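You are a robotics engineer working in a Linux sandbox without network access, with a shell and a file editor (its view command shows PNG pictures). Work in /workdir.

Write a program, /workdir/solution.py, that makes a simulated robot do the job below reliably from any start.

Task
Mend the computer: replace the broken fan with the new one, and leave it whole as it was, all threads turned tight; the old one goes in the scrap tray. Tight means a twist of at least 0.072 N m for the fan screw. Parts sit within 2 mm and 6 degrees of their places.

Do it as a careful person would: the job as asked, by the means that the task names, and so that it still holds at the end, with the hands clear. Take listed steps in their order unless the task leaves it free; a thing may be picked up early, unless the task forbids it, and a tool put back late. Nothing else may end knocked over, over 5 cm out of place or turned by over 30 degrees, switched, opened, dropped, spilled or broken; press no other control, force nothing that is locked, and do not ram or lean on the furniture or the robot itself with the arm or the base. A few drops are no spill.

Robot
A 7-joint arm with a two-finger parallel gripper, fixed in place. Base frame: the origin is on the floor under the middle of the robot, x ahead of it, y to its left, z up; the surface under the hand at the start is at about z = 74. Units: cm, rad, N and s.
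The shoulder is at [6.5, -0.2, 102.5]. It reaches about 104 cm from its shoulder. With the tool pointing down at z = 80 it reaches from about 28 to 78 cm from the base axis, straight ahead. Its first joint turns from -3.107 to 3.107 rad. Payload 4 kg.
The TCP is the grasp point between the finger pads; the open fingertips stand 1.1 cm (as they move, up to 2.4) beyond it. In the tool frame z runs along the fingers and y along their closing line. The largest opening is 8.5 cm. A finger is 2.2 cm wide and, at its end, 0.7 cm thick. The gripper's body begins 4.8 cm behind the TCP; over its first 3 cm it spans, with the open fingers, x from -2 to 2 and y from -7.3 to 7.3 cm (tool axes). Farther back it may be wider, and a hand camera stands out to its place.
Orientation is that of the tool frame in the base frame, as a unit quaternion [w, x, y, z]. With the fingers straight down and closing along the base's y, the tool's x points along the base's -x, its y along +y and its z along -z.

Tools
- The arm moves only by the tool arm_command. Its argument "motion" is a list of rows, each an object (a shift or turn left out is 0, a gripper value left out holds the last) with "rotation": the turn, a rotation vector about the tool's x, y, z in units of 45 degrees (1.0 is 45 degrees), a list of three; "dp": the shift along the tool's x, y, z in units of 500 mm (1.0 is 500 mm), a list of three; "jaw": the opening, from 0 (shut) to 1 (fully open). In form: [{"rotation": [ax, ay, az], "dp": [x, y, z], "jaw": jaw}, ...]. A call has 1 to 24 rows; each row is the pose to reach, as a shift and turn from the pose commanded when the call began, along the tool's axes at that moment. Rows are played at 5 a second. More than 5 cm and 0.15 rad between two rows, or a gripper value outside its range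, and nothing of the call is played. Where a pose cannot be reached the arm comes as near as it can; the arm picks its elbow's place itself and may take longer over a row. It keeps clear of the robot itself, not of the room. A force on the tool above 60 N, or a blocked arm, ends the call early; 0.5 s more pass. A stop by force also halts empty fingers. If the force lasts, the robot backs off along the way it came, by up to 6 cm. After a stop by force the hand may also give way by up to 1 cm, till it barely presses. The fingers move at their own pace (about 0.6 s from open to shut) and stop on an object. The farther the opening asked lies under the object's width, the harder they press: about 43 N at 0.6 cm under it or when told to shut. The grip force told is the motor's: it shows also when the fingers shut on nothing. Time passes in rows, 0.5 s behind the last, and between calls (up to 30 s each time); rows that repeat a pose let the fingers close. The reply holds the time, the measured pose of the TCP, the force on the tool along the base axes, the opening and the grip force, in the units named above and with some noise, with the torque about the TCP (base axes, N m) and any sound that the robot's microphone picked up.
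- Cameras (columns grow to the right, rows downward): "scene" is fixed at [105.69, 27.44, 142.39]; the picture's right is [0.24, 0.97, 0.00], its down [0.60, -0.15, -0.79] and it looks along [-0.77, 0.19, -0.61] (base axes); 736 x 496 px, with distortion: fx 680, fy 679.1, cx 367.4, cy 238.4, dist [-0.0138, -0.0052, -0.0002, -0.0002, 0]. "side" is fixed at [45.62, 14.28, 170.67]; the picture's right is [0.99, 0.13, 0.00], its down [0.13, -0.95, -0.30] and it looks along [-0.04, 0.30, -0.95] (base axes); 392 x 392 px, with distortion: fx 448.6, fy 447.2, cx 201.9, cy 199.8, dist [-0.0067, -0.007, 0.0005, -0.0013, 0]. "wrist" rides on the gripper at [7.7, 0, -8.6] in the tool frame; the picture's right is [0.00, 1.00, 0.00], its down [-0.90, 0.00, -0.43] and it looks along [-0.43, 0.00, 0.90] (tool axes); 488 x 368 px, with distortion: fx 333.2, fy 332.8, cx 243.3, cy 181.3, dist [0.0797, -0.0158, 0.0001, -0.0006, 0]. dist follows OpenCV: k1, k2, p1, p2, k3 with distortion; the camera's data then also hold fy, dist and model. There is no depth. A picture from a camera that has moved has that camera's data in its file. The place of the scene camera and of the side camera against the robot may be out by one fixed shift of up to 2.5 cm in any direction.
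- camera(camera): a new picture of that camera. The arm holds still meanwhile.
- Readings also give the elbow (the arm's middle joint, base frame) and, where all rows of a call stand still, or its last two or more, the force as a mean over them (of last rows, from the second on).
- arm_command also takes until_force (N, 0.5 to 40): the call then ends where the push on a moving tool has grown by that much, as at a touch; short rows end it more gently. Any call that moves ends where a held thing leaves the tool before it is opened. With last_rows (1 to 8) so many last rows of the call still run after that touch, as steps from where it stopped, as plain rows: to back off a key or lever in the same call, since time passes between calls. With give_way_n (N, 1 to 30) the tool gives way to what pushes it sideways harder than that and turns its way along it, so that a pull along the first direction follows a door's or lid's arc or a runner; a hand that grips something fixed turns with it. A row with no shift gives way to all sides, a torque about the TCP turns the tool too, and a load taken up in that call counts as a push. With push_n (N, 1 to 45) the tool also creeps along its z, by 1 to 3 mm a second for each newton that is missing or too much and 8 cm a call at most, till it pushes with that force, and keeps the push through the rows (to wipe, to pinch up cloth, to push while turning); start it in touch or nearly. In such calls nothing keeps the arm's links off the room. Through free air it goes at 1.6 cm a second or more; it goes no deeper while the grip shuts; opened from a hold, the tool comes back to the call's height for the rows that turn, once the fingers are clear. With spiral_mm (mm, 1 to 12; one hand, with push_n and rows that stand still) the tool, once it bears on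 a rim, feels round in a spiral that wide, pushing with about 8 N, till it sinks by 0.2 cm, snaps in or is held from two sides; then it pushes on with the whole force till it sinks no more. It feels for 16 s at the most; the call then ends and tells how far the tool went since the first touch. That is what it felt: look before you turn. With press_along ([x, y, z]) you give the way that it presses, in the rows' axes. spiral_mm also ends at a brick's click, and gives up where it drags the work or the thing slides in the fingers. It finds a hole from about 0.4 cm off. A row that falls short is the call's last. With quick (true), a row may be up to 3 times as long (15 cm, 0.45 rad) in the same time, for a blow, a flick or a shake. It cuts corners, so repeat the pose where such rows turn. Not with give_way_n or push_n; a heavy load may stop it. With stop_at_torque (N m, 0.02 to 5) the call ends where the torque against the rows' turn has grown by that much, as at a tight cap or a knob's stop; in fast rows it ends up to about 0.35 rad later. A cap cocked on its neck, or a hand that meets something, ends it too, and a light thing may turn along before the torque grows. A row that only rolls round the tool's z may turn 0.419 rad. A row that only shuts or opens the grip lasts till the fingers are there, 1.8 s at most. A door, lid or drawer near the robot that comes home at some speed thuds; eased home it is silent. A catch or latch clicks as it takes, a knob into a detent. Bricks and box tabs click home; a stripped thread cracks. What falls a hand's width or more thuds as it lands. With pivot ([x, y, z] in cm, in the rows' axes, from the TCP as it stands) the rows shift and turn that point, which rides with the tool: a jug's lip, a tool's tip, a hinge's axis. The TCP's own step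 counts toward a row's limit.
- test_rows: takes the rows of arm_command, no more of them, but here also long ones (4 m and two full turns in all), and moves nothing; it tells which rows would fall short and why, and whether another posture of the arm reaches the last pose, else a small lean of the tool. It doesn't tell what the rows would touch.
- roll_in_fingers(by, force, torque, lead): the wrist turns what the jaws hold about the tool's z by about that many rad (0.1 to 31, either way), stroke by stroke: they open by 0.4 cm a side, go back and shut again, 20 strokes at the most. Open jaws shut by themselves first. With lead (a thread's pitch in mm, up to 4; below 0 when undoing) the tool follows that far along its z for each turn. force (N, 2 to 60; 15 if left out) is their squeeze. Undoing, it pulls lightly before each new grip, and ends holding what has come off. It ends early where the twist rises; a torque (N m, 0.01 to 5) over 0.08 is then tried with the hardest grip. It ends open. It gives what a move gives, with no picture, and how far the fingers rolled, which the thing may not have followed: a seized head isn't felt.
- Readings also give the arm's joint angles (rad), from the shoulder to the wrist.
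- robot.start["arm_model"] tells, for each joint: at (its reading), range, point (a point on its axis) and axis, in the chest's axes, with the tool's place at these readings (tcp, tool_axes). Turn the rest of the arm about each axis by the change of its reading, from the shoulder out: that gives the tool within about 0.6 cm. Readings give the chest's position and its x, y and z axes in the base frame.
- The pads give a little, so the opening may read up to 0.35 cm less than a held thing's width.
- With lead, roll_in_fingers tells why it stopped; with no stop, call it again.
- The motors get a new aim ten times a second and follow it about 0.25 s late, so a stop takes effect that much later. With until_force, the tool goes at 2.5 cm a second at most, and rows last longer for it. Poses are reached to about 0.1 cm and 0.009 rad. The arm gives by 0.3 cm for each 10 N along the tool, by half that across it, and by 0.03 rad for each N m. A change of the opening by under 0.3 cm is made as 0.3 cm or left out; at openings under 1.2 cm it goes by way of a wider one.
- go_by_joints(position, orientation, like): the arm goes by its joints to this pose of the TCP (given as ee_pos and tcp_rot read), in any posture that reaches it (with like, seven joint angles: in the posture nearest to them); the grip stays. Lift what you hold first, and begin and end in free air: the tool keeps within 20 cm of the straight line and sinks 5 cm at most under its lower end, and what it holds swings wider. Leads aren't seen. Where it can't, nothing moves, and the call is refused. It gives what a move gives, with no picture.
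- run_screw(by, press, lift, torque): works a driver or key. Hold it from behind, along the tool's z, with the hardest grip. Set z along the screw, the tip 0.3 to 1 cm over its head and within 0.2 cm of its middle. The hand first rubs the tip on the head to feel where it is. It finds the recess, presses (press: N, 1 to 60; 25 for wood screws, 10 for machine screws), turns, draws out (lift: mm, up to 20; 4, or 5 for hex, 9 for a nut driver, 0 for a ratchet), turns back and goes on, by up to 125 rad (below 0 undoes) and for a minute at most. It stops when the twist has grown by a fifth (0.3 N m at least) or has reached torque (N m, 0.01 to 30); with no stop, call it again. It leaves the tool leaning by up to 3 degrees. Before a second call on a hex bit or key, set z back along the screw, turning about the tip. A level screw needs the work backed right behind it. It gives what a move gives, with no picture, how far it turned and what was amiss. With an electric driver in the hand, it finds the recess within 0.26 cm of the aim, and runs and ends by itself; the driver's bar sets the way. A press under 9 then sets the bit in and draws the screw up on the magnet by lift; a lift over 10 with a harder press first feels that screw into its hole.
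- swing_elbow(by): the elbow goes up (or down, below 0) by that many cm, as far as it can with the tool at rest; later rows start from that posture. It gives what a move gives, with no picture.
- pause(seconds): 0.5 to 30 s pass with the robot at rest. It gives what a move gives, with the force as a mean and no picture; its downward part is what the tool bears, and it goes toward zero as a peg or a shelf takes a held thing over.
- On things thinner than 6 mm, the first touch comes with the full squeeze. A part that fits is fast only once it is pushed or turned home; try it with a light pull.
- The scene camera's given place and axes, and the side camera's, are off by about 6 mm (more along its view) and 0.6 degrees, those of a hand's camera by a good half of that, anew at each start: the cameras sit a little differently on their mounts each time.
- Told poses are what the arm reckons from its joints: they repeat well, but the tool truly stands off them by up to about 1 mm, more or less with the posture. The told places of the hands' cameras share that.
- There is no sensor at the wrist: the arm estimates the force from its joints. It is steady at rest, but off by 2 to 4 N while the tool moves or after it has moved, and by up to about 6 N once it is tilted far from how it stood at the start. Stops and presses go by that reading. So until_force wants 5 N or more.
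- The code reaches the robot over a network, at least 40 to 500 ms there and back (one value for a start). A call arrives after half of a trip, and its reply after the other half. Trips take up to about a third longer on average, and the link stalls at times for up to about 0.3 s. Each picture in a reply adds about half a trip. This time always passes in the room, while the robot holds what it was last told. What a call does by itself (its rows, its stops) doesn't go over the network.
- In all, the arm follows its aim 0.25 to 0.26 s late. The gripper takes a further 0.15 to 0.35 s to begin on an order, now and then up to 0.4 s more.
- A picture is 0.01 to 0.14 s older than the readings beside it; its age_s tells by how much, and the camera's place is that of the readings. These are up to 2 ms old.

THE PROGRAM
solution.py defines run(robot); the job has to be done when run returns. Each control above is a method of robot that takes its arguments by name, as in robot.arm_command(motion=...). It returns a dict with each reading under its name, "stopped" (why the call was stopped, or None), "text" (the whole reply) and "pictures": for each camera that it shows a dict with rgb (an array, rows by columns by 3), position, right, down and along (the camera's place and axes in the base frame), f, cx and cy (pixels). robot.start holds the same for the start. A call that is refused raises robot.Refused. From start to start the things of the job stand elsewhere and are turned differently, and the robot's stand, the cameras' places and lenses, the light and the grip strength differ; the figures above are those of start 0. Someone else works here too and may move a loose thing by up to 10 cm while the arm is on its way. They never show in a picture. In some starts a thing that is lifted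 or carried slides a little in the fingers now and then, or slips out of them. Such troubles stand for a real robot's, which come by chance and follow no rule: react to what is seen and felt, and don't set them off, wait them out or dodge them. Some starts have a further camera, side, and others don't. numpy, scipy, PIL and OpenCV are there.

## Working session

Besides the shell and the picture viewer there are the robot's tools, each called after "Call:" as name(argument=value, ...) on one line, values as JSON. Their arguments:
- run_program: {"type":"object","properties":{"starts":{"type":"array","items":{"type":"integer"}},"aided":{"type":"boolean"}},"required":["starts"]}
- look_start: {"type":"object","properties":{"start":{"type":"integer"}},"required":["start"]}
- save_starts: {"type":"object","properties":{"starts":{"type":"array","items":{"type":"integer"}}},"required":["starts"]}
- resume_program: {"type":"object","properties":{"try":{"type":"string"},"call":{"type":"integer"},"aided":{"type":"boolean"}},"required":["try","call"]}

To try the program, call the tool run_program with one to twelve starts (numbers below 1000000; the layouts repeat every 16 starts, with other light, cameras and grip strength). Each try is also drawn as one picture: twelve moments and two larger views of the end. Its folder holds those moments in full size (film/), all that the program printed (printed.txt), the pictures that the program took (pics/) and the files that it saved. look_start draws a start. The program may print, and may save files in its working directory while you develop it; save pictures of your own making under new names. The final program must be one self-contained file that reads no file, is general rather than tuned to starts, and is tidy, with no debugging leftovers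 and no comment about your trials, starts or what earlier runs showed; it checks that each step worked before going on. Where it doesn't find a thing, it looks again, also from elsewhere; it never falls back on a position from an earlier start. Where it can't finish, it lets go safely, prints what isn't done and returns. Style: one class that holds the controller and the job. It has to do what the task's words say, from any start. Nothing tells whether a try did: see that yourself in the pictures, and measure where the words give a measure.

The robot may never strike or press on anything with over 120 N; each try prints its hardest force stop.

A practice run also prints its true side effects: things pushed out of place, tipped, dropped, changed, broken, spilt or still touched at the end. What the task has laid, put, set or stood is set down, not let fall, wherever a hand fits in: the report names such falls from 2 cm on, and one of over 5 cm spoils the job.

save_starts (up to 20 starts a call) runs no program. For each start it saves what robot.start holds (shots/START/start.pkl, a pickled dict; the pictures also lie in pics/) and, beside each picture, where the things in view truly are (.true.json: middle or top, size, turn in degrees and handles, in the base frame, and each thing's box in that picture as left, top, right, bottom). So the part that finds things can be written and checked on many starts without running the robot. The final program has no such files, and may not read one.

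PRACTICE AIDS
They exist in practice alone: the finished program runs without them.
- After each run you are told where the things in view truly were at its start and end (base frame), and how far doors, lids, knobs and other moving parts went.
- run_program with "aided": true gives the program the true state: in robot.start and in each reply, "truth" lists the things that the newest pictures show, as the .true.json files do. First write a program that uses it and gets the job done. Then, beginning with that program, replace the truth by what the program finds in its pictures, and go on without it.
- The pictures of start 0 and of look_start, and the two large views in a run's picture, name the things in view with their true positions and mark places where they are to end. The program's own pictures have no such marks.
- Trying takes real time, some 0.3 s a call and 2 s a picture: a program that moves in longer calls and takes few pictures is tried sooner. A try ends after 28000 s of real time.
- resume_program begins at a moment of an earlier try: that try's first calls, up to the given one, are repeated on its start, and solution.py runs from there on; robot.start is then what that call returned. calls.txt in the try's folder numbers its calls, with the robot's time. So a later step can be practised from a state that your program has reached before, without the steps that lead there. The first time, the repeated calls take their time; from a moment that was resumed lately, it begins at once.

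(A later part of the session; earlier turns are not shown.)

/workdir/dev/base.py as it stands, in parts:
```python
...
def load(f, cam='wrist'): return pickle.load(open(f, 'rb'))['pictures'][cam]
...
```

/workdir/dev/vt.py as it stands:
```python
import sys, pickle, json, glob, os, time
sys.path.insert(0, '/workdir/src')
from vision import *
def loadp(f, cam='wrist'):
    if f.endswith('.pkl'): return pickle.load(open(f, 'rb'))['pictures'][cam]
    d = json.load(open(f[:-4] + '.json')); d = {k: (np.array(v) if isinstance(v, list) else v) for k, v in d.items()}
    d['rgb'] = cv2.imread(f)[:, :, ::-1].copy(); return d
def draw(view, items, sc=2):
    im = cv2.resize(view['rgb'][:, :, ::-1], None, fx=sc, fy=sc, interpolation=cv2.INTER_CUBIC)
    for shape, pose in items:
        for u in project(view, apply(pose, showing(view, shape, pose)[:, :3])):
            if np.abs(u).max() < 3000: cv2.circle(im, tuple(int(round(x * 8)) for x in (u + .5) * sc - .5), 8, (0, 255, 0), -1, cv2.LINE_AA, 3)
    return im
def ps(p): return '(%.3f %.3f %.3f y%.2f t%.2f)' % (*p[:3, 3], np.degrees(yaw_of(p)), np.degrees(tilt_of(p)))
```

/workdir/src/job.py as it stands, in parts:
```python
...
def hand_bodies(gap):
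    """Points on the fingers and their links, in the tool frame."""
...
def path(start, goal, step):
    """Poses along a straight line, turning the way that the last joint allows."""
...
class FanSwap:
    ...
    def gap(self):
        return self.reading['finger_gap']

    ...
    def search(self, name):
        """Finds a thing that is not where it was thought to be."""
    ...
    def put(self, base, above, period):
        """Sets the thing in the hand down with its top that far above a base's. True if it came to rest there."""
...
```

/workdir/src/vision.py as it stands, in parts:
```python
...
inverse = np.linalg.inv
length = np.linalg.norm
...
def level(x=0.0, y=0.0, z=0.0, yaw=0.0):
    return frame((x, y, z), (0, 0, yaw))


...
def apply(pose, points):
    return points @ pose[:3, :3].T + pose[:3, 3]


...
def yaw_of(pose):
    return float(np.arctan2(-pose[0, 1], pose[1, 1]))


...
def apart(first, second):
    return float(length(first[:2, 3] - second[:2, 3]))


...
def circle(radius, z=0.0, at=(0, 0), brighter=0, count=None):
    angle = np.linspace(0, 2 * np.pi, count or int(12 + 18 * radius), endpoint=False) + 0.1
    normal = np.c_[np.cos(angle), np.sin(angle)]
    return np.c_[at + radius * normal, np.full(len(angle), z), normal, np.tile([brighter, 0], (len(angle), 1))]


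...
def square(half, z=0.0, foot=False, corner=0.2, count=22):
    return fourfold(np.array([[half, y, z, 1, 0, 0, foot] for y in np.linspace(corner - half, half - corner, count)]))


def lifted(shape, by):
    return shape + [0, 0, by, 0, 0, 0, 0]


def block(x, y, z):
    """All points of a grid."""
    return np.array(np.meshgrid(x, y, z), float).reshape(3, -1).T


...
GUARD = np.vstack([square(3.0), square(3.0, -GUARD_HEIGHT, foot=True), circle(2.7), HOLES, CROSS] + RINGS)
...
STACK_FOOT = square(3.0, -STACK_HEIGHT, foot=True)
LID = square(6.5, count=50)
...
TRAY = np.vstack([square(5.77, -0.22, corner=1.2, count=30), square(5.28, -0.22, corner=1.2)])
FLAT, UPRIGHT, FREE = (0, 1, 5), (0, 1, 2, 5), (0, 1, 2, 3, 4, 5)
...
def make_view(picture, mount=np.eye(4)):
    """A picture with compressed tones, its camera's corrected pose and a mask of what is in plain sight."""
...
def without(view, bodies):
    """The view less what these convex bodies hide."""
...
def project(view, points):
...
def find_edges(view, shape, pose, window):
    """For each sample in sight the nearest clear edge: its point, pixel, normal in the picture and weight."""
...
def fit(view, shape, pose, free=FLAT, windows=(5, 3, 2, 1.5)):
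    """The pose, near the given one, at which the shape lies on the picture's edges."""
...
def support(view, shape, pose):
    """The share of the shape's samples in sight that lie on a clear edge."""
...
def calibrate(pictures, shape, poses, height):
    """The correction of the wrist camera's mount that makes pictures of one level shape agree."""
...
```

Call:
run_program(starts=[17,19,20,21,22,23,24,25,26,27,29,30], aided=true)

```text
start 17: the program ran to its end; ended at 905 s after 329 calls; force stops 0; side effects: none; picture: runs/028_start17/film.png
truly, at the start (base frame, cm): new fan middle [23.9, 44.5, 74.7], turned -155.0 degrees; finger guard middle [45.0, 47.9, 80.3], turned 0.0 degrees; fan screw middle [42.6, 45.4, 79.5], turned 0.0 degrees; fan screw middle [47.5, 50.3, 79.5], turned 0.0 degrees; broken fan middle [45.0, 47.9, 79.1], turned 0.0 degrees; scrap tray top [39.0, 62.6, 74.4], turned 0.0 degrees; mini computer middle [45.0, 47.9, 77.2], turned 0.0 degrees; scrap tray middle [39.0, 62.6, 75.1], turned 0.0 degrees
truly, at the end (base frame, cm): new fan middle [46.0, 48.4, 79.1], turned 180.0 degrees; finger guard middle [45.9, 48.4, 80.3], turned 0.0 degrees; fan screw middle [43.5, 45.9, 79.5], turned -81.0 degrees; fan screw middle [48.4, 50.8, 79.5], turned 132.0 degrees; broken fan middle [39.1, 62.5, 75.1], turned 0.0 degrees; scrap tray top [39.0, 62.6, 74.4], turned 0.0 degrees; scrap tray middle [39.0, 62.6, 75.1], turned 0.0 degrees; leaflet middle [39.5, 81.4, 87.3], turned 3.0 degrees; mini computer middle [46.0, 48.4, 77.2], turned 0.0 degrees; yellow cross screwdriver middle [61.8, 43.1, 75.5], turned 25.0 degrees

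start 19: the program ran to its end; ended at 894 s after 330 calls; force stops 0; side effects: none; picture: runs/028_start19/film.png
truly, at the start (base frame, cm): new fan middle [27.0, 31.4, 74.7], turned -58.0 degrees; finger guard middle [40.0, 37.9, 80.3], turned 0.0 degrees; fan screw middle [37.6, 35.4, 79.5], turned 0.0 degrees; fan screw middle [42.5, 40.3, 79.5], turned 0.0 degrees; broken fan middle [40.0, 37.9, 79.1], turned 0.0 degrees; scrap tray top [13.7, 35.8, 74.4], turned 177.0 degrees; mini computer middle [40.0, 37.9, 77.2], turned 0.0 degrees; scrap tray middle [13.7, 35.8, 75.1], turned 177.0 degrees; leaflet middle [45.9, 62.5, 87.3], turned -2.0 degrees
truly, at the end (base frame, cm): new fan middle [39.7, 37.7, 79.1], turned -90.0 degrees; finger guard middle [39.6, 37.7, 80.3], turned 0.0 degrees; fan screw middle [37.2, 35.2, 79.5], turned -171.0 degrees; fan screw middle [42.1, 40.1, 79.5], turned 123.0 degrees; broken fan middle [13.9, 35.8, 75.1], turned -3.0 degrees; scrap tray top [13.7, 35.8, 74.4], turned 177.0 degrees; scrap tray middle [13.7, 35.8, 75.1], turned 177.0 degrees; mini computer middle [39.6, 37.7, 77.2], turned 0.0 degrees; leaflet middle [45.9, 62.5, 87.3], turned -2.0 degrees

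start 20: the program ran to its end; ended at 1039 s after 330 calls; force stops 0; side effects: none; picture: runs/028_start20/film.png
truly, at the start (base frame, cm): new fan middle [25.6, 40.8, 74.7], turned -90.0 degrees; finger guard middle [50.0, 42.9, 80.3], turned 0.0 degrees; fan screw middle [47.6, 40.4, 79.5], turned 0.0 degrees; fan screw middle [52.5, 45.3, 79.5], turned 0.0 degrees; broken fan middle [50.0, 42.9, 79.1], turned 0.0 degrees; scrap tray top [33.2, 52.7, 74.4], turned 19.0 degrees; mini computer middle [50.0, 42.9, 77.2], turned 0.0 degrees; yellow cross screwdriver middle [66.9, 36.4, 75.5], turned 31.0 degrees; scrap tray middle [33.2, 52.7, 75.1], turned 19.0 degrees
truly, at the end (base frame, cm): new fan middle [50.7, 42.6, 79.1], turned -90.0 degrees; finger guard middle [50.6, 42.6, 80.3], turned 0.0 degrees; fan screw middle [48.2, 40.2, 79.5], turned -174.0 degrees; fan screw middle [53.1, 45.0, 79.5], turned 160.0 degrees; broken fan middle [33.5, 52.5, 75.1], turned 19.0 degrees; scrap tray top [33.2, 52.7, 74.4], turned 19.0 degrees; scrap tray middle [33.2, 52.7, 75.1], turned 19.0 degrees; leaflet middle [36.7, 74.8, 87.3], turned 5.0 degrees; mini computer middle [50.7, 42.6, 77.2], turned 0.0 degrees

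start 21: the program ran to its end; ended at 1002 s after 330 calls; force stops 0; side effects: none; picture: runs/028_start21/film.png
truly, at the start (base frame, cm): new fan middle [19.1, 50.9, 74.7], turned -85.0 degrees; finger guard middle [45.0, 42.9, 80.3], turned 0.0 degrees; fan screw middle [42.6, 40.4, 79.5], turned 0.0 degrees; fan screw middle [47.5, 45.3, 79.5], turned 0.0 degrees; broken fan middle [45.0, 42.9, 79.1], turned 0.0 degrees; scrap tray top [30.3, 54.6, 74.4], turned -7.0 degrees; mini computer middle [45.0, 42.9, 77.2], turned 0.0 degrees; yellow cross screwdriver middle [61.3, 38.2, 75.5], turned 31.0 degrees; scrap tray middle [30.3, 54.6, 75.1], turned -7.0 degrees
truly, at the end (base frame, cm): new fan middle [44.9, 42.5, 79.1], turned -90.0 degrees; finger guard middle [44.8, 42.5, 80.3], turned 0.0 degrees; fan screw middle [42.4, 40.0, 79.5], turned -76.0 degrees; fan screw middle [47.3, 44.9, 79.5], turned 136.0 degrees; broken fan middle [30.4, 54.6, 75.1], turned -7.0 degrees; scrap tray top [30.3, 54.6, 74.4], turned -7.0 degrees; scrap tray middle [30.3, 54.6, 75.1], turned -7.0 degrees; leaflet middle [41.9, 72.6, 87.3], turned -1.0 degrees; mini computer middle [44.8, 42.4, 77.2], turned 0.0 degrees; yellow cross screwdriver middle [61.3, 38.2, 75.5], turned 31.0 degrees

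start 22: the program ran to its end; ended at 964 s after 359 calls; force stops 0; side effects: mc old is still touched; picture: runs/028_start22/film.png
truly, at the start (base frame, cm): new fan middle [33.1, 40.0, 74.7], turned 107.0 degrees; finger guard middle [45.0, 37.9, 80.3], turned 0.0 degrees; fan screw middle [42.6, 35.4, 79.5], turned 0.0 degrees; fan screw middle [47.5, 40.3, 79.5], turned 0.0 degrees; broken fan middle [45.0, 37.9, 79.1], turned 0.0 degrees; scrap tray top [19.8, 42.7, 74.4], turned 91.0 degrees; scrap tray middle [19.8, 42.7, 75.1], turned 91.0 degrees; mini computer middle [45.0, 37.9, 77.2], turned 0.0 degrees
truly, at the end (base frame, cm): new fan middle [44.6, 37.4, 79.1], turned 90.0 degrees; finger guard middle [44.5, 37.4, 80.3], turned 0.0 degrees; fan screw middle [42.1, 34.9, 79.5], turned -168.0 degrees; fan screw middle [47.0, 39.8, 79.5], turned 138.0 degrees; broken fan middle [19.9, 42.9, 82.2], turned 1.0 degrees; scrap tray top [19.8, 42.7, 74.4], turned 91.0 degrees; scrap tray middle [19.8, 42.7, 75.1], turned 91.0 degrees; mini computer middle [44.6, 37.3, 77.2], turned 0.0 degrees; leaflet middle [43.6, 66.2, 87.3], turned -4.0 degrees; yellow cross screwdriver middle [62.6, 32.9, 75.5], turned 32.0 degrees
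FAILED RuntimeError('the tray is not seen')

start 23: the program ran to its end; ended at 451 s after 127 calls; force stops 0; side effects: mc old is still touched; mc guard is still touched; picture: runs/028_start23/film.png
truly, at the start (base frame, cm): new fan middle [33.1, 38.4, 74.7], turned -80.0 degrees; finger guard middle [55.0, 42.9, 80.3], turned 0.0 degrees; fan screw middle [52.6, 40.4, 79.5], turned 0.0 degrees; fan screw middle [57.5, 45.3, 79.5], turned 0.0 degrees; broken fan middle [55.0, 42.9, 79.1], turned 0.0 degrees; scrap tray top [37.3, 50.6, 74.4], turned -18.0 degrees; mini computer middle [55.0, 42.9, 77.2], turned 0.0 degrees
truly, at the end (base frame, cm): new fan middle [33.1, 38.4, 74.7], turned -80.0 degrees; finger guard middle [37.4, 50.8, 83.7], turned -18.0 degrees; fan screw middle [34.4, 49.2, 82.9], turned 159.0 degrees; fan screw middle [40.5, 52.4, 82.9], turned 156.0 degrees; broken fan middle [37.4, 50.8, 82.5], turned -18.0 degrees; scrap tray top [37.3, 50.6, 74.4], turned -18.0 degrees; scrap tray middle [37.3, 50.6, 75.1], turned -18.0 degrees; mini computer middle [55.1, 43.0, 77.2], turned 1.0 degrees; leaflet middle [51.9, 78.5, 87.3], turned 3.0 degrees; yellow cross screwdriver middle [72.0, 37.6, 75.5], turned 25.0 degrees
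FAILED RuntimeError('the tray is not seen')

start 24: the program ran to its end; ended at 996 s after 382 calls; force stops 0; side effects: none; picture: runs/028_start24/film.png
truly, at the start (base frame, cm): new fan middle [26.6, 44.3, 74.7], turned 38.0 degrees; finger guard middle [50.0, 52.9, 80.3], turned 0.0 degrees; fan screw middle [47.6, 50.4, 79.5], turned 0.0 degrees; fan screw middle [52.5, 55.3, 79.5], turned 0.0 degrees; broken fan middle [50.0, 52.9, 79.1], turned 0.0 degrees; scrap tray top [28.8, 64.0, 74.4], turned -5.0 degrees; scrap tray middle [28.8, 64.0, 75.1], turned -5.0 degrees
truly, at the end (base frame, cm): new fan middle [50.3, 53.4, 79.1], turned 0.0 degrees; finger guard middle [50.2, 53.4, 80.3], turned 0.0 degrees; fan screw middle [47.8, 51.0, 79.5], turned -79.0 degrees; fan screw middle [52.7, 55.8, 79.5], turned 140.0 degrees; broken fan middle [28.9, 64.2, 75.1], turned -4.0 degrees; scrap tray top [28.8, 64.0, 74.4], turned -5.0 degrees; scrap tray middle [28.8, 64.0, 75.1], turned -5.0 degrees; mini computer middle [50.3, 53.4, 77.2], turned 0.0 degrees; leaflet middle [63.2, 78.8, 87.3], turned 20.0 degrees

start 25: the program ran to its end; ended at 442 s after 141 calls; force stops 0; side effects: mc old is still touched; mc guard is still touched; picture: runs/028_start25/film.png
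truly, at the start (base frame, cm): new fan middle [29.5, 37.2, 74.7], turned -95.0 degrees; finger guard middle [50.0, 42.9, 80.3], turned 0.0 degrees; fan screw middle [47.6, 40.4, 79.5], turned 0.0 degrees; fan screw middle [52.5, 45.3, 79.5], turned 0.0 degrees; broken fan middle [50.0, 42.9, 79.1], turned 0.0 degrees; scrap tray top [29.3, 52.0, 74.4], turned -6.0 degrees
truly, at the end (base frame, cm): new fan middle [29.5, 37.2, 74.7], turned -95.0 degrees; finger guard middle [29.5, 52.3, 82.7], turned -6.0 degrees; fan screw middle [26.8, 50.1, 82.0], turned -166.0 degrees; fan screw middle [32.2, 54.3, 81.8], turned -177.0 degrees; broken fan middle [29.4, 52.3, 81.5], turned -6.0 degrees; scrap tray top [29.3, 52.0, 74.4], turned -6.0 degrees; scrap tray middle [29.3, 52.0, 75.1], turned -6.0 degrees; mini computer middle [50.0, 43.2, 77.2], turned -1.0 degrees; leaflet middle [49.1, 77.9, 87.3], turned -3.0 degrees; yellow cross screwdriver middle [67.5, 37.4, 75.5], turned 25.0 degrees
FAILED RuntimeError('the stack is not seen in the hand')

start 26: the program ran to its end; ended at 986 s after 329 calls; force stops 0; side effects: none; picture: runs/028_start26/film.png
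truly, at the start (base frame, cm): new fan middle [30.4, 29.8, 74.7], turned 25.0 degrees; finger guard middle [45.0, 37.9, 80.3], turned 0.0 degrees; fan screw middle [42.6, 35.4, 79.5], turned 0.0 degrees; fan screw middle [47.5, 40.3, 79.5], turned 0.0 degrees; broken fan middle [45.0, 37.9, 79.1], turned 0.0 degrees; scrap tray top [25.4, 47.5, 74.4], turned -82.0 degrees; mini computer middle [45.0, 37.9, 77.2], turned 0.0 degrees; scrap tray middle [25.4, 47.5, 75.1], turned -82.0 degrees; yellow cross screwdriver middle [61.4, 32.8, 75.5], turned 28.0 degrees
truly, at the end (base frame, cm): new fan middle [45.4, 37.6, 79.1], turned 0.0 degrees; finger guard middle [45.4, 37.6, 80.3], turned 0.0 degrees; fan screw middle [43.0, 35.1, 79.5], turned -101.0 degrees; fan screw middle [47.9, 40.0, 79.5], turned 154.0 degrees; broken fan middle [25.5, 47.6, 75.1], turned 9.0 degrees; scrap tray top [25.4, 47.5, 74.4], turned -82.0 degrees; scrap tray middle [25.4, 47.5, 75.1], turned -82.0 degrees; mini computer middle [45.5, 37.6, 77.2], turned 0.0 degrees; leaflet middle [48.9, 71.3, 87.3], turned 18.0 degrees; yellow cross screwdriver middle [61.4, 32.8, 75.5], turned 28.0 degrees

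start 27: the program ran to its end; ended at 906 s after 284 calls; force stops 0; side effects: none; picture: runs/028_start27/film.png
truly, at the start (base frame, cm): new fan middle [26.5, 38.2, 74.7], turned 108.0 degrees; finger guard middle [40.0, 47.9, 80.3], turned 0.0 degrees; fan screw middle [37.6, 45.4, 79.5], turned 0.0 degrees; fan screw middle [42.5, 50.3, 79.5], turned 0.0 degrees; broken fan middle [40.0, 47.9, 79.1], turned 0.0 degrees; scrap tray top [24.0, 56.5, 74.4], turned -24.0 degrees; yellow cross screwdriver middle [58.0, 42.4, 75.5], turned 36.0 degrees; mini computer middle [40.0, 47.9, 77.2], turned 0.0 degrees
truly, at the end (base frame, cm): new fan middle [40.1, 48.1, 79.1], turned 89.0 degrees; finger guard middle [40.0, 48.0, 80.3], turned -1.0 degrees; fan screw middle [37.6, 45.6, 79.5], turned -75.0 degrees; fan screw middle [42.5, 50.5, 79.5], turned 166.0 degrees; broken fan middle [24.1, 56.4, 75.1], turned -24.0 degrees; scrap tray top [24.0, 56.5, 74.4], turned -24.0 degrees; scrap tray middle [24.0, 56.5, 75.1], turned -24.0 degrees; mini computer middle [40.1, 48.0, 77.2], turned -1.0 degrees; leaflet middle [36.3, 80.5, 87.3], turned -13.0 degrees; yellow cross screwdriver middle [58.0, 42.4, 75.5], turned 36.0 degrees

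start 29: the program ran to its end; ended at 1103 s after 366 calls; force stops 0; side effects: none; picture: runs/028_start29/film.png
truly, at the start (base frame, cm): new fan middle [39.6, 40.0, 74.7], turned -134.0 degrees; finger guard middle [55.0, 47.9, 80.3], turned 0.0 degrees; fan screw middle [52.6, 45.4, 79.5], turned 0.0 degrees; fan screw middle [57.5, 50.3, 79.5], turned 0.0 degrees; broken fan middle [55.0, 47.9, 79.1], turned 0.0 degrees; scrap tray top [36.2, 52.5, 74.4], turned 82.0 degrees
truly, at the end (base frame, cm): new fan middle [54.6, 48.3, 79.1], turned -180.0 degrees; finger guard middle [54.5, 48.3, 80.3], turned 0.0 degrees; fan screw middle [52.1, 45.8, 79.5], turned 175.0 degrees; fan screw middle [57.0, 50.7, 79.5], turned 122.0 degrees; broken fan middle [36.3, 52.5, 75.1], turned -9.0 degrees; scrap tray top [36.2, 52.5, 74.4], turned 82.0 degrees; scrap tray middle [36.2, 52.5, 75.1], turned 82.0 degrees; mini computer middle [54.6, 48.3, 77.2], turned 0.0 degrees; leaflet middle [66.1, 68.7, 87.3], turned 6.0 degrees; yellow cross screwdriver middle [72.0, 43.4, 75.5], turned 28.0 degrees

start 30: the program ran to its end; ended at 877 s after 323 calls; force stops 0; side effects: none; picture: runs/028_start30/film.png
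truly, at the start (base frame, cm): new fan middle [27.6, 33.3, 74.7], turned 21.0 degrees; finger guard middle [45.0, 37.9, 80.3], turned 0.0 degrees; fan screw middle [42.6, 35.4, 79.5], turned 0.0 degrees; fan screw middle [47.5, 40.3, 79.5], turned 0.0 degrees; broken fan middle [45.0, 37.9, 79.1], turned 0.0 degrees; scrap tray top [28.3, 46.7, 74.4], turned -13.0 degrees
truly, at the end (base frame, cm): new fan middle [46.1, 38.5, 79.1], turned 0.0 degrees; finger guard middle [46.0, 38.5, 80.3], turned 0.0 degrees; fan screw middle [43.6, 36.0, 79.5], turned -174.0 degrees; fan screw middle [48.5, 40.9, 79.5], turned 133.0 degrees; broken fan middle [28.4, 46.9, 75.1], turned -13.0 degrees; scrap tray top [28.3, 46.7, 74.4], turned -13.0 degrees; scrap tray middle [28.3, 46.7, 75.1], turned -13.0 degrees; mini computer middle [46.1, 38.4, 77.2], turned 0.0 degrees; leaflet middle [44.4, 70.6, 87.3], turned 15.0 degrees; yellow cross screwdriver middle [66.0, 33.1, 75.5], turned 39.0 degrees
```

```bash
cd /workdir; grep -v -E 'roll|PIC|travel|grip\(' runs/028_start17/log.txt | awk '/slide_computer/{p=1} p' | cut -c1-170 | head -36; echo ......; grep -E '\} find' runs/028_start17/log.txt | cut -c1-70 | head -30; echo; grep -v -E 'roll|PIC|travel|grip\(' runs/028_start22/log.txt | awk '/scrap\(old/{p=1} p' | cut -c1-170 | head -8
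```

```text
 834.3 slide_computer((44.96 47.89 78.41 y-0.1 t0.0)) {
 834.3   find(computer) {
 835.3       move((46.78 50.18 87.01 y-39.1 t0.0)) -> True p[46.77, 50.13, 86.98] e[-0.01 -0.05 -0.03] F[-0.6, 1.1, 0.2] gap1.76/0  
 844.1     spot(computer, view, (44.12 47.95 78.41 y-5.0 t0.0), 4, (0, 1, 2, 3, 4, 5)) -> (44.15 47.91 78.50 y-5.6 t0.5) sup 0.86
 844.1   } find -> (44.09 47.91 78.41 y-5.2 t0.0)
 844.1   take(stack) {
 844.1     grasp_of(stack, (44.09 47.91 80.71 y-5.2 t0.0)) -> (44.09 47.91 80.50 y174.8 t0.0)
 847.3     move((44.09 47.91 84.00 y174.8 t0.0), gap=7.400) -> True p[44.16, 47.92, 84.02] e[0.07 0.01 0.02] F[-0.2, 1.2, 0.4] gap7.45/0  
 847.3     spot(stack, view, (44.09 47.91 80.71 y-5.2 t0.0), 0.300, (0, 1, 2, 3, 4, 5)) -> (44.12 47.88 80.72 y-5.5 t0.3) sup 0.80
 850.1     move((44.09 47.91 80.50 y174.8 t0.0), step=0.400, until_force=8) -> True p[44.14, 47.89, 80.43] e[ 0.05 -0.02 -0.07] F[0.0, 0.2, -0.4] gap7.45/0  
 852.4   } take -> True
 854.1   move((44.96 47.89 80.50 y179.9 t0.0), step=0.150) -> True p[44.59, 47.88, 80.49] e[-0.37 -0.01 -0.01] F[-7.3, -1.4, 2.5] gap6.05/30  
 855.5   move((45.50 48.01 80.50 y-179.6 t0.0), step=0.150) -> True p[45.07, 47.96, 80.51] e[-0.43 -0.05  0.01] F[-5.6, 0.5, -0.6] gap6.05/31  
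 856.7   move((45.89 48.05 80.50 y-179.8 t0.0), step=0.150) -> True p[45.34, 48.02, 80.48] e[-0.55 -0.03 -0.02] F[-9.0, -2.9, 1.2] gap5.99/30  
 857.9   move((46.00 48.35 80.50 y179.9 t0.0), step=0.150) -> True p[45.55, 48.07, 80.5] e[-0.45 -0.28  0.  ] F[-8.9, -4.0, 5.4] gap5.99/31  
 858.7   move((45.55 48.07 80.50 y-179.7 t0.3)) -> True p[45.55, 48.07, 80.5] e[0. 0. 0.] F[-1.8, 1.3, 1.3] gap5.99/31  
 858.7   let_go() {
 861.2     move((45.56 48.08 83.50 y-179.7 t0.3), step=1) -> True p[45.53, 48.07, 83.48] e[-0.03 -0.01 -0.02] F[-1.1, 1.6, 0.5] gap7.40/0  
 861.2   } let_go -> None
 861.2   find(computer) {
 862.2       move((45.56 48.08 87.01 y-179.7 t0.3)) -> True p[45.56, 48.09, 87.02] e[-0.    0.01  0.01] F[0.4, 1.1, -1.3] gap7.40/0  
 863.1     spot(computer, view, (44.96 47.89 78.41 y-0.1 t0.0), 4, (0, 1, 2, 3, 4, 5)) -> (45.50 48.01 78.49 y0.3 t0.5) sup 0.90
 863.1   } find -> (45.45 48.01 78.41 y0.2 t0.0)
 863.1   take(stack) {
 863.1     grasp_of(stack, (45.45 48.01 80.71 y0.2 t0.0)) -> (45.45 48.01 80.50 y-179.8 t0.0)
 866.4     move((45.45 48.01 84.00 y-179.8 t0.0), gap=7.400) -> True p[45.44, 48.0, 83.98] e[-0.01 -0.01 -0.02] F[-0.1, 0.6, -0.6] gap7.40/0  
 866.4     spot(stack, view, (45.45 48.01 80.71 y0.2 t0.0), 0.300, (0, 1, 2, 3, 4, 5)) -> (45.52 48.02 80.78 y0.3 t0.3) sup 0.82
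 869.0     move((45.45 48.01 80.50 y-179.8 t0.0), step=0.400, until_force=8) -> True p[45.45, 48.01, 80.46] e[-0.    0.   -0.04] F[-0.1, 0.0, -0.4] gap7.40/0  
 871.0   } take -> True
 872.4   move((44.96 47.89 80.50 y179.9 t0.0), step=0.150) -> True p[45.28, 47.91, 80.46] e[ 0.32  0.02 -0.04] F[4.9, 2.9, -1.0] gap5.99/32  
 873.9   move((44.31 47.76 80.50 y-179.9 t0.0), step=0.150) -> True p[44.69, 47.62, 80.41] e[ 0.38 -0.14 -0.09] F[5.5, 0.6, 1.7] gap5.99/32  
 875.1   move((44.40 48.07 80.50 y-179.5 t0.0), step=0.150) -> True p[44.61, 47.62, 80.43] e[ 0.21 -0.45 -0.07] F[2.4, -4.8, 0.8] gap5.99/32  
 876.3   move((44.42 48.38 80.50 y-179.3 t0.0), step=0.150) -> True p[44.68, 47.81, 80.43] e[ 0.26 -0.57 -0.07] F[2.4, -6.3, 1.9] gap5.99/31  
 877.1   move((44.68 47.81 80.43 y-179.3 t0.1)) -> True p[44.66, 47.85, 80.43] e[-0.02  0.04  0.  ] F[1.6, 2.7, 0.6] gap5.99/32  
 877.1   let_go() {
 879.7     move((44.68 47.80 83.43 y-179.3 t0.1), step=1) -> True p[44.67, 47.77, 83.43] e[-0.01 -0.03  0.  ] F[-1.2, 1.0, -2.2] gap7.40/0  
......
  21.1   } find -> (45.10 47.90 78.68 y-0.1 t0.4)
  72.6     } find -> (44.94 47.89 78.41 y-0.1 t0.0)
 165.8     } find -> (44.66 48.20 78.41 y-2.9 t0.0)
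 222.4     } find -> (44.30 48.19 78.41 y-5.3 t0.0)
 317.2     } find -> (44.28 48.17 78.41 y-5.6 t0.0)
 373.6 } find -> (39.03 62.66 76.21 y0.3 t0.0)
 376.7   } find -> (44.27 48.10 80.71 y-5.5 t0.0)
 403.8   } find -> (39.05 62.64 76.71 y0.6 t0.0)
 408.6   } find -> (23.89 44.47 75.51 y24.9 t0.0)
 444.4   } find -> (44.25 48.04 79.91 y-5.4 t0.0)
 448.8   } find -> (39.06 62.62 76.71 y0.5 t0.0)
 478.6   } find -> (44.21 48.03 80.71 y-5.9 t0.0)
 478.6     } find -> (44.22 48.02 78.41 y-5.5 t0.0)
 583.7     } find -> (44.15 47.99 78.41 y-5.2 t0.0)
 665.4     } find -> (44.13 47.98 78.41 y-5.2 t0.0)
 762.2     } find -> (44.12 47.95 78.41 y-5.0 t0.0)
 844.1   } find -> (44.09 47.91 78.41 y-5.2 t0.0)
 863.1   } find -> (45.45 48.01 78.41 y0.2 t0.0)
 881.5   } find -> (44.66 47.80 78.41 y0.3 t0.0)
 902.1   } find -> (39.07 62.54 75.91 y0.4 t0.0)

 950.0 scrap(old fan) {
 950.0   find(old fan) {
 951.0       move((44.64 37.34 86.94 y179.8 t0.4)) -> True p[44.62, 37.3, 86.96] e[-0.02 -0.04  0.02] F[-0.2, 0.1, -0.7] gap7.38/0  
 953.5     spot(old fan, view, (20.13 42.93 75.84 y0.9 t0.0), 4, (0, 1, 2, 3, 4, 5)) -> (20.16 42.94 75.83 y1.0 t0.3) sup 0.98
 953.5   } find -> (20.16 42.94 75.84 y1.0 t0.0)
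 953.5     spot(tray, view, (20.02 42.93 76.14 y1.1 t0.0), 4) -> None
 953.5   in_tray((20.16 42.94 75.84 y1.0 t0.0)) -> False
 953.5   take(old fan) {
```

```bash
cd /workdir && cat > dev/slips.py <<'E'
import sys,re,glob
for f in sorted(sum([glob.glob(a+'/log.txt') for a in sys.argv[1:]],[])):
    L=open(f).read().split('\n'); out=[]; input_=False
    for l in L:
        if ' put(' in l: input_=True; first=True
        if '} put' in l: input_=False; out.append('put->'+l.split()[-1])
        m=re.search(r'spot\((stack|guard|new fan|old fan), view, \((\S+) (\S+) (\S+) y(\S+) t(\S+)\), 1.500.*-> \((\S+) (\S+) (\S+) y(\S+) t(\S+)\) sup (\S+)',l)
        if m and input_:
            v=list(map(float,m.groups()[1:]))
            out.append('%s%.2f'%(m[1][0],v[10])+(' SLIDE(%.2f,%.2f,%.2f,t%.1f)'%(v[5]-v[0],v[6]-v[1],v[7]-v[2],v[9]) if abs(v[7]-v[2])>0.2 or v[9]>2 else ''))
        m=re.search(r'spot\((tray|computer), view.*-> (None|.*sup (\S+))',l)
        if m and input_: out.append('%s%s'%(m[1][0].upper(),m[3]))
        if 'left the tool' in l: out.append('DROP')
    print(f.split('/')[1],' '.join(out))
E
python dev/slips.py 'runs/028*' 'runs/020*'; grep -h 'feel_head ->' runs/028*/log.txt | awk '{printf "%s ", $NF}'
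```

```text
020_start0 s0.64 T0.66 s0.68 put->True n0.86 C0.95 n0.88 C0.92 n0.84 C0.91 n0.88 put->True g0.66 C0.89 g0.74 C0.89 g0.76 put->True
020_start2 DROP put->False s0.63 T0.55 s0.66 put->True n0.86 C0.95 n0.87 C0.96 n0.87 put->True g0.60 C0.90 g0.66 C0.87 g0.79 put->True
028_start17 s0.64 T0.65 s0.68 put->True n0.85 C0.96 n0.87 C0.95 n0.85 n0.84 C0.96 n0.88 C0.96 n0.84 put->True g0.55 C0.88 g0.60 C0.88 g0.68 put->True
028_start19 s0.65 T0.63 s0.67 put->True n0.86 C0.95 n0.87 C0.94 n0.86 put->True g0.64 C0.96 g0.71 C0.91 g0.76 put->True
028_start20 s0.67 T0.61 s0.69 put->True n0.83 C0.95 n0.86 C0.96 n0.84 put->True g0.67 C0.93 g0.71 C0.92 g0.79 put->True
028_start21 s0.61 T0.61 s0.68 SLIDE(0.06,-0.05,-0.28,t0.4) put->True n0.86 C0.96 n0.88 C0.96 n0.86 put->True g0.66 C0.94 g0.72 C0.89 g0.79 g0.63 C0.77 g0.71 C0.75 g0.77 put->True
028_start22 s0.58 T0.56 s0.61 put->True s0.60 T0.61 s0.64 put->True s0.60 T0.53 s0.61 put->True n0.81 C0.67 n0.84 C0.91 n0.86 put->True g0.58 C0.92 g0.64 C0.92 g0.70 put->True o0.90 TNone
028_start23 s0.60 TNone
028_start24 s0.65 T0.53 s0.70 put->True n0.89 C0.94 n0.86 C0.85 n0.84 put->True g0.72 C0.77 g0.78 C0.75 g0.82 put->True
028_start25 s0.59 T0.68 s0.66 put->True
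028_start26 s0.64 T0.55 s0.69 put->True n0.87 C0.96 n0.88 C0.97 n0.87 put->True g0.64 C0.94 g0.68 C0.91 g0.72 put->True
028_start27 s0.62 T0.59 s0.67 put->True n0.86 C0.94 n0.84 C0.93 n0.87 put->True g0.68 C0.91 g0.75 C0.87 g0.79 put->True
028_start29 s0.59 T0.59 s0.65 put->True n0.89 C0.97 n0.89 C0.96 n0.88 put->True g0.74 C0.86 g0.80 C0.88 g0.86 put->True
028_start30 s0.65 T0.52 s0.65 put->True n0.80 C0.95 n0.84 C0.96 n0.84 put->True g0.74 C0.81 g0.75 C0.82 g0.74 put->True
0.379 0.699 0.409 0.739 0.719 0.389 0.689 0.369 0.359 0.679 0.399 0.699 0.689 0.379 0.689 0.389 0.379 0.659 0.379 0.689 0.699 0.399 0.689 0.399 0.369 0.689 0.389 0.709 0.709 0.349 0.679 0.379 0.389 0.679 0.359 0.719 0.679 0.399 0.719 0.409 0.389 0.689 0.379 0.699 0.419 0.689 0.709 0.359 0.709 0.709 0.379 0.679 0.399 0.399 0.709 0.349 0.699 0.359 0.699 0.399 0.719 0.719 0.379 0.699 0.369 0.379 0.699 0.369 0.719 0.679 0.379 0.699 0.399 0.389 0.709 0.379 0.699 0.689 0.379 0.719 0.379 0.369 0.689 0.379 0.719 0.719 0.409 0.689 0.379 
```

```bash
cd /workdir && grep -v -E 'roll' runs/028_start25/log.txt | awk '/scrap\(stack/{p=1} p' | grep -v -E 'File|\^' | cut -c1-230 | tail -32; python - <<'E'
import cv2,numpy as np,glob
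f=sorted(glob.glob('runs/028_start25/pics/*wrist.png'))[-4:]+sorted(glob.glob('runs/028_start23/pics/*wrist.png'))[-1:]+sorted(glob.glob('runs/028_start22/pics/*wrist.png'))[-3:-2]
print(f)
ims=[cv2.imread(x) for x in f]
cv2.imwrite('dev/out.png',np.vstack([np.hstack(ims[:3]),np.hstack(ims[3:])]))
E
```

```text
 427.3   find(stack) {
 428.8       move((29.39 52.18 86.99 y174.5 t0.7)) -> True p[29.4, 52.17, 86.97] e[ 0.01 -0.01 -0.02] F[-1.7, 2.1, 0.1] gap7.40/0  
 430.0     travel((29.50 52.22 86.99 y174.2 t0.0)) -> None p[29.45, 52.2, 86.95] e[-0.05 -0.02 -0.04] F[-1.1, 0.9, 0.3] gap7.40/0  
           PIC wrist new[29.5, 37.2, 74.7] y-95.0 t0; guard[29.5, 52.2, 76.3] y-6.0 t0; screw[26.9, 49.9, 75.9] y-165.0 t0; screw[32.2, 54.4, 75.9] y-176.0 t0; bro[29.5, 52.2, 75.1] y-6.0 t0; compu[50.0, 43.2, 77.2] y-1.0 t0;
 430.0     spot(stack, view, (29.50 52.22 76.73 y-5.8 t0.2), 4, (0, 1, 2, 3, 4, 5)) -> (29.49 52.25 76.69 y-5.7 t0.2) sup 0.96
 430.0   } find -> (29.49 52.25 76.69 y-5.7 t0.0)
 430.0     spot(tray, view, (29.40 52.23 76.19 y84.4 t0.0), 4) -> None
 430.0   in_tray((29.49 52.25 76.69 y-5.7 t0.0)) -> False
 430.0   take(stack) {
 430.0     grasp_of(stack, (29.49 52.25 76.69 y-5.7 t0.0)) -> (29.49 52.25 76.48 y174.3 t0.0)
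 432.8     move((29.49 52.25 79.98 y174.3 t0.0), gap=7.400) -> True p[29.48, 52.26, 79.93] e[-0.01  0.01 -0.05] F[-0.3, 0.2, -0.2] gap7.40/0  
           PIC wrist new[29.5, 37.2, 74.7] y-95.0 t0; guard[29.5, 52.2, 76.3] y-6.0 t0; screw[26.9, 49.9, 75.9] y-165.0 t0; screw[32.2, 54.4, 75.9] y-176.0 t0; bro[29.5, 52.2, 75.1] y-6.0 t0; compu[50.0, 43.2, 77.2] y-1.0 t0;
 432.8     spot(stack, view, (29.49 52.25 76.69 y-5.7 t0.0), 0.300, (0, 1, 2, 3, 4, 5)) -> (29.49 52.24 76.74 y-5.6 t0.4) sup 0.86
 435.9     move((29.49 52.25 76.48 y174.3 t0.0), step=0.400, until_force=8) -> True p[29.51, 52.29, 76.48] e[0.02 0.04 0.  ] F[1.9, 0.6, 0.9] gap7.40/0  
 437.9     grip(0) -> None p[29.49, 52.29, 76.42] e[ 0.    0.04 -0.06] F[1.8, 0.3, 0.8] gap6.00/42  
 437.9   } take -> True
 437.9   put(tray, 0.500, 1.571) {
 440.6     move((29.49 52.25 83.88 y174.3 t0.0), step=0.800) -> True p[29.45, 52.24, 83.9] e[-0.04 -0.01  0.02] F[1.5, 0.4, -1.6] gap6.00/43  
 441.5     move((29.40 52.23 83.88 y174.4 t0.0)) -> True p[29.32, 52.28, 83.84] e[-0.08  0.05 -0.04] F[1.4, 0.3, -1.3] gap6.00/43  
           PIC wrist new[29.5, 37.2, 74.7] y-95.0 t0; guard[29.5, 52.3, 82.6] y-6.0 t1; screw[26.8, 50.1, 82.0] y-166.0 t1; screw[32.2, 54.3, 81.8] y-177.0 t1; bro[29.4, 52.3, 81.5] y-6.0 t1; compu[50.0, 43.2, 77.2] y-1.0 t0;
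 441.5     spot(stack, view, (29.32 52.28 84.06 y-5.8 t0.3), 1.500, (0, 1, 2, 3, 4, 5)) -> None
Traceback (most recent call last):
RuntimeError: the stack is not seen in the hand

['runs/028_start25/pics/163_wrist.png', 'runs/028_start25/pics/169_wrist.png', 'runs/028_start25/pics/171_wrist.png', 'runs/028_start25/pics/176_wrist.png', 'runs/028_start23/pics/163_wrist.png', 'runs/028_start22/pics/402_wrist.png']
```

View /workdir/dev/out.png

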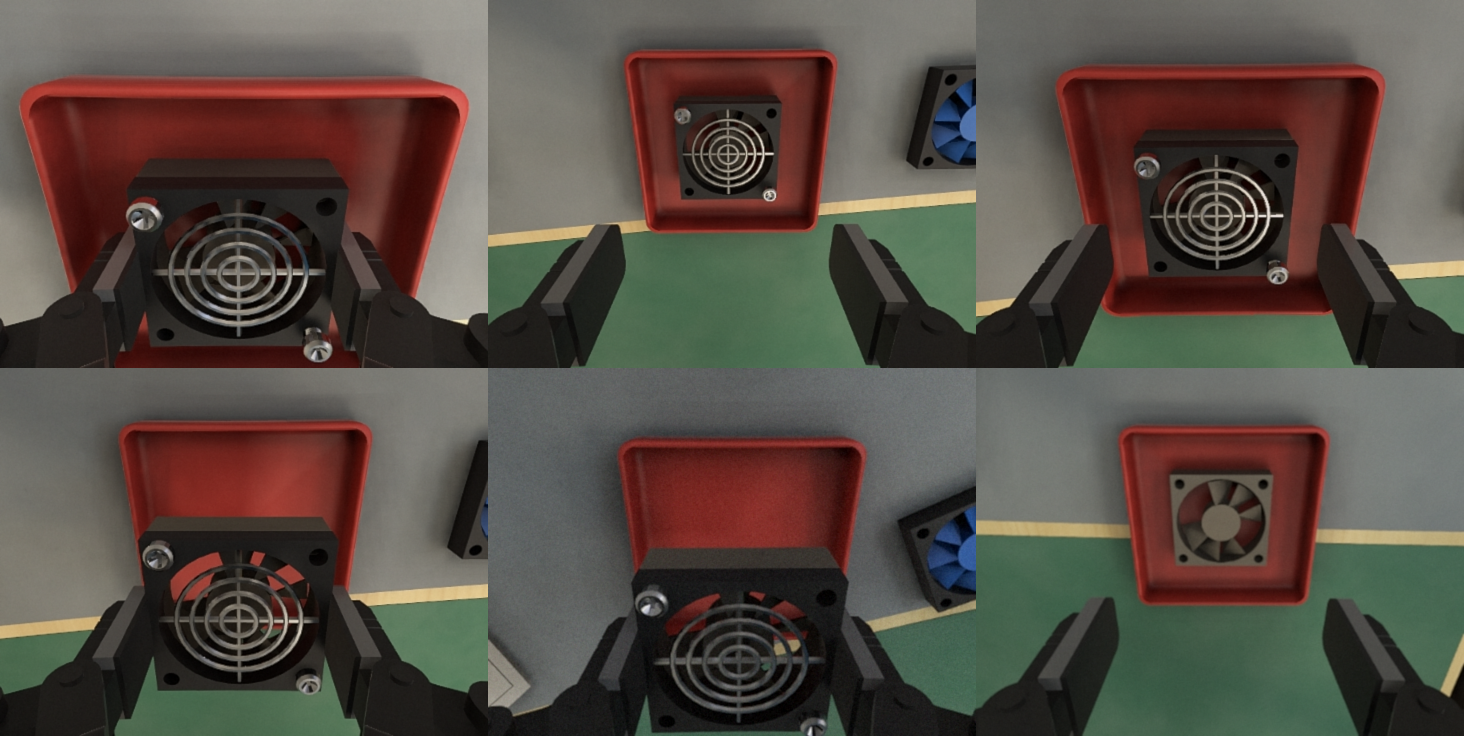

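```bash
cd /workdir && cat > dev/data.py <<'E'
import re
from vt import *
sys.path.insert(0,'/workdir/dev')
src=open('/workdir/src/vision.py').read()+open('/workdir/src/job.py').read()
G={}; exec(src,G); globals().update({k:v for k,v in G.items() if not k.startswith('__')})
def P(m): x,y,z,yw=map(float,m[:4]); return level(x,y,z,np.radians(yw))
def runs(pattern):
    """yield (run, picture file, list of (name, pose|None, guess), held name, tool gap) for every wrist picture"""
    for d in sorted(glob.glob(pattern)):
        files=[f for f in sorted(glob.glob(d+'/pics/*_wrist.png')) if not f.endswith('000_wrist.png')]
        items=[];held=None;gap=8.5
        for l in open(d+'/log.txt'):
            m=re.search(r'gap(\d+\.\d+)/',l)
            if m: gap=float(m[1])
            m=re.search(r' take\((.*)\) \{',l)
            if m: taking=m[1]
            if '} take -> True' in l: held=taking
            if 'let_go' in l or '} put' in l: held=None
            if 'PIC wrist' in l: items.append(dict(spots=[],held=held,gap=gap,truth=l))
            m=re.search(r'spot\(([a-z ]+), view, \((\S+) (\S+) (\S+) y(\S+) t\S+\), .*-> (?:None|\((\S+) (\S+) (\S+) y(\S+) t)',l)
            if m: items[-1]['spots'].append((m[1],P(m.groups()[5:]) if m[6] else None,P(m.groups()[1:5])))
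        assert len(items)==len(files),(d,len(items),len(files))
        pics=[loadp(f) for f in files]
        cal=[i for i in range(2,6)]
        shape=np.vstack([LID,lifted(np.vstack([GUARD,STACK_FOOT]),2.3)])
        poses=[fit(make_view(pics[i]),shape,items[i]['spots'][0][1],FREE) for i in cal]
        mount,_=calibrate([pics[i] for i in cal],shape,poses,78.4)
        for f,p,it in list(zip(files,pics,items))[6:]:
            v=make_view(p,mount)
            R=np.c_[p['right'],p['down'],p['along']]@np.array([[0,1,0],[-0.903,0,-0.43],[-0.43,0,0.903]])
            tool=np.eye(4); tool[:3,:3]=R; tool[:3,3]=p['position']-R@[7.7,0,-8.6]
            bodies=[apply(tool,b) for b in hand_bodies(it['gap'])]
            hp=[s[1] for s in it['spots'] if s[0]==it['held'] and s[1] is not None]
            if hp: bodies.append(apply(hp[0],block([-3,3],[-3,3],[0,-{'stack':2.3,'guard':.8}.get(it['held'],1.5)])))
            yield d.split('_')[-1],f,v,without(v,bodies),it,tool
E
cd dev && cat > t5.py <<'E'
from data import *
import pickle
D=list(runs('/workdir/runs/02[08]_*'))
pickle.dump(D,open('/tmp/D.pkl','wb'))
print(len(D))
rows=[]
for run,f,v,vm,it,tool in D:
    for n,p,g in it['spots']:
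        if n=='tray' and apart(g,tool)<3:
            p=fit(vm,TRAY,g)
            o,i=square(5.77,-0.22,corner=1.2,count=30),square(5.28,-0.22,corner=1.2)
            po=fit(vm,o,g)
            rows.append((support(vm,TRAY,p),support(vm,o,p),support(vm,i,p),support(vm,o,po),apart(p,po)))
print(np.round(np.percentile(rows,[0,10,50,100],axis=0),2))
rows=[]
for run,f,v,vm,it,tool in D:
    for n,p,g in it['spots']:
        if n=='computer' and p is not None and apart(g,tool)<3:
            q=fit(vm,LID,p,FLAT); d=inverse(p)@q
            rows.append((support(vm,LID,q),d[0,3],d[1,3],np.degrees(yaw_of(d)),{None:0,'new fan':1,'guard':2}.get(it['held'],3)))
rows=np.array(rows)
for k in range(3): print(k,'\n',np.round(np.percentile(rows[rows[:,4]==k][:,:4],[0,10,50,90,100],axis=0),2))
E
time python t5.py
```

```text
452
[[0.29 0.09 0.11 0.24 0.  ]
 [0.45 0.37 0.2  0.46 0.  ]
 [0.57 0.73 0.4  0.75 0.01]
 [0.75 0.88 0.83 0.9  0.27]]
0 
 [[ 0.64 -0.02 -0.03 -0.19]
 [ 0.78 -0.   -0.01 -0.09]
 [ 0.98  0.01  0.   -0.01]
 [ 1.    0.03  0.04  0.07]
 [ 1.    0.06  0.08  0.18]]
1 
 [[ 0.68 -0.01 -0.04 -0.06]
 [ 0.75 -0.   -0.02 -0.04]
 [ 0.95 -0.   -0.   -0.  ]
 [ 0.96  0.    0.    0.04]
 [ 0.97  0.01  0.01  0.05]]
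2 
 [[ 0.7  -0.01 -0.03 -0.08]
 [ 0.87 -0.01 -0.01 -0.06]
 [ 0.97 -0.   -0.    0.  ]
 [ 0.99  0.01  0.    0.05]
 [ 1.    0.01  0.01  0.06]]
real	0m28.060s
user	0m23.273s
sys	0m5.868s
```

```bash
cd /workdir/dev && cat > t6.py <<'E'
from data import *
import pickle
D=pickle.load(open('/tmp/D.pkl','rb'))
o=square(5.77,-0.22,corner=1.2,count=30)
S=[]
for run,f,v,vm,it,tool in D:
    for n,p,g in it['spots']:
        if n=='tray' and apart(g,tool)<3:
            po=fit(vm,o,g); S.append((support(vm,o,po),run,f,vm,po))
S.sort(key=lambda s:s[0])
ims=[]
for s,run,f,vm,po in S[:1]+S[2:3]+S[5:6]+S[9:10]:
    im=cv2.resize(vm['rgb'][:,:,::-1],None,fx=1.5,fy=1.5,interpolation=cv2.INTER_CUBIC)
    pts,px,nr,w=find_edges(vm,o,po,2)
    near=(length(project(vm,apply(po,pts))-px,axis=1)<0.8)&(w>0.3)
    for u,k,ww in zip(project(vm,apply(po,pts)),near,w): cv2.circle(im,tuple(int(x) for x in u*1.5),2,(0,255,0) if k else (255,255,0) if ww>0.3 else (255,0,255),-1)
    ims.append(im); print(round(s,2),f)
cv2.imwrite('out.png',np.vstack([np.hstack(ims[:2]),np.hstack(ims[2:])]))
E
python t6.py
```

```text
0.24 /workdir/runs/028_start29/pics/199_wrist.png
0.38 /workdir/runs/028_start22/pics/151_wrist.png
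0.42 /workdir/runs/020_start2/pics/152_wrist.png
0.7 /workdir/runs/028_start27/pics/161_wrist.png
```

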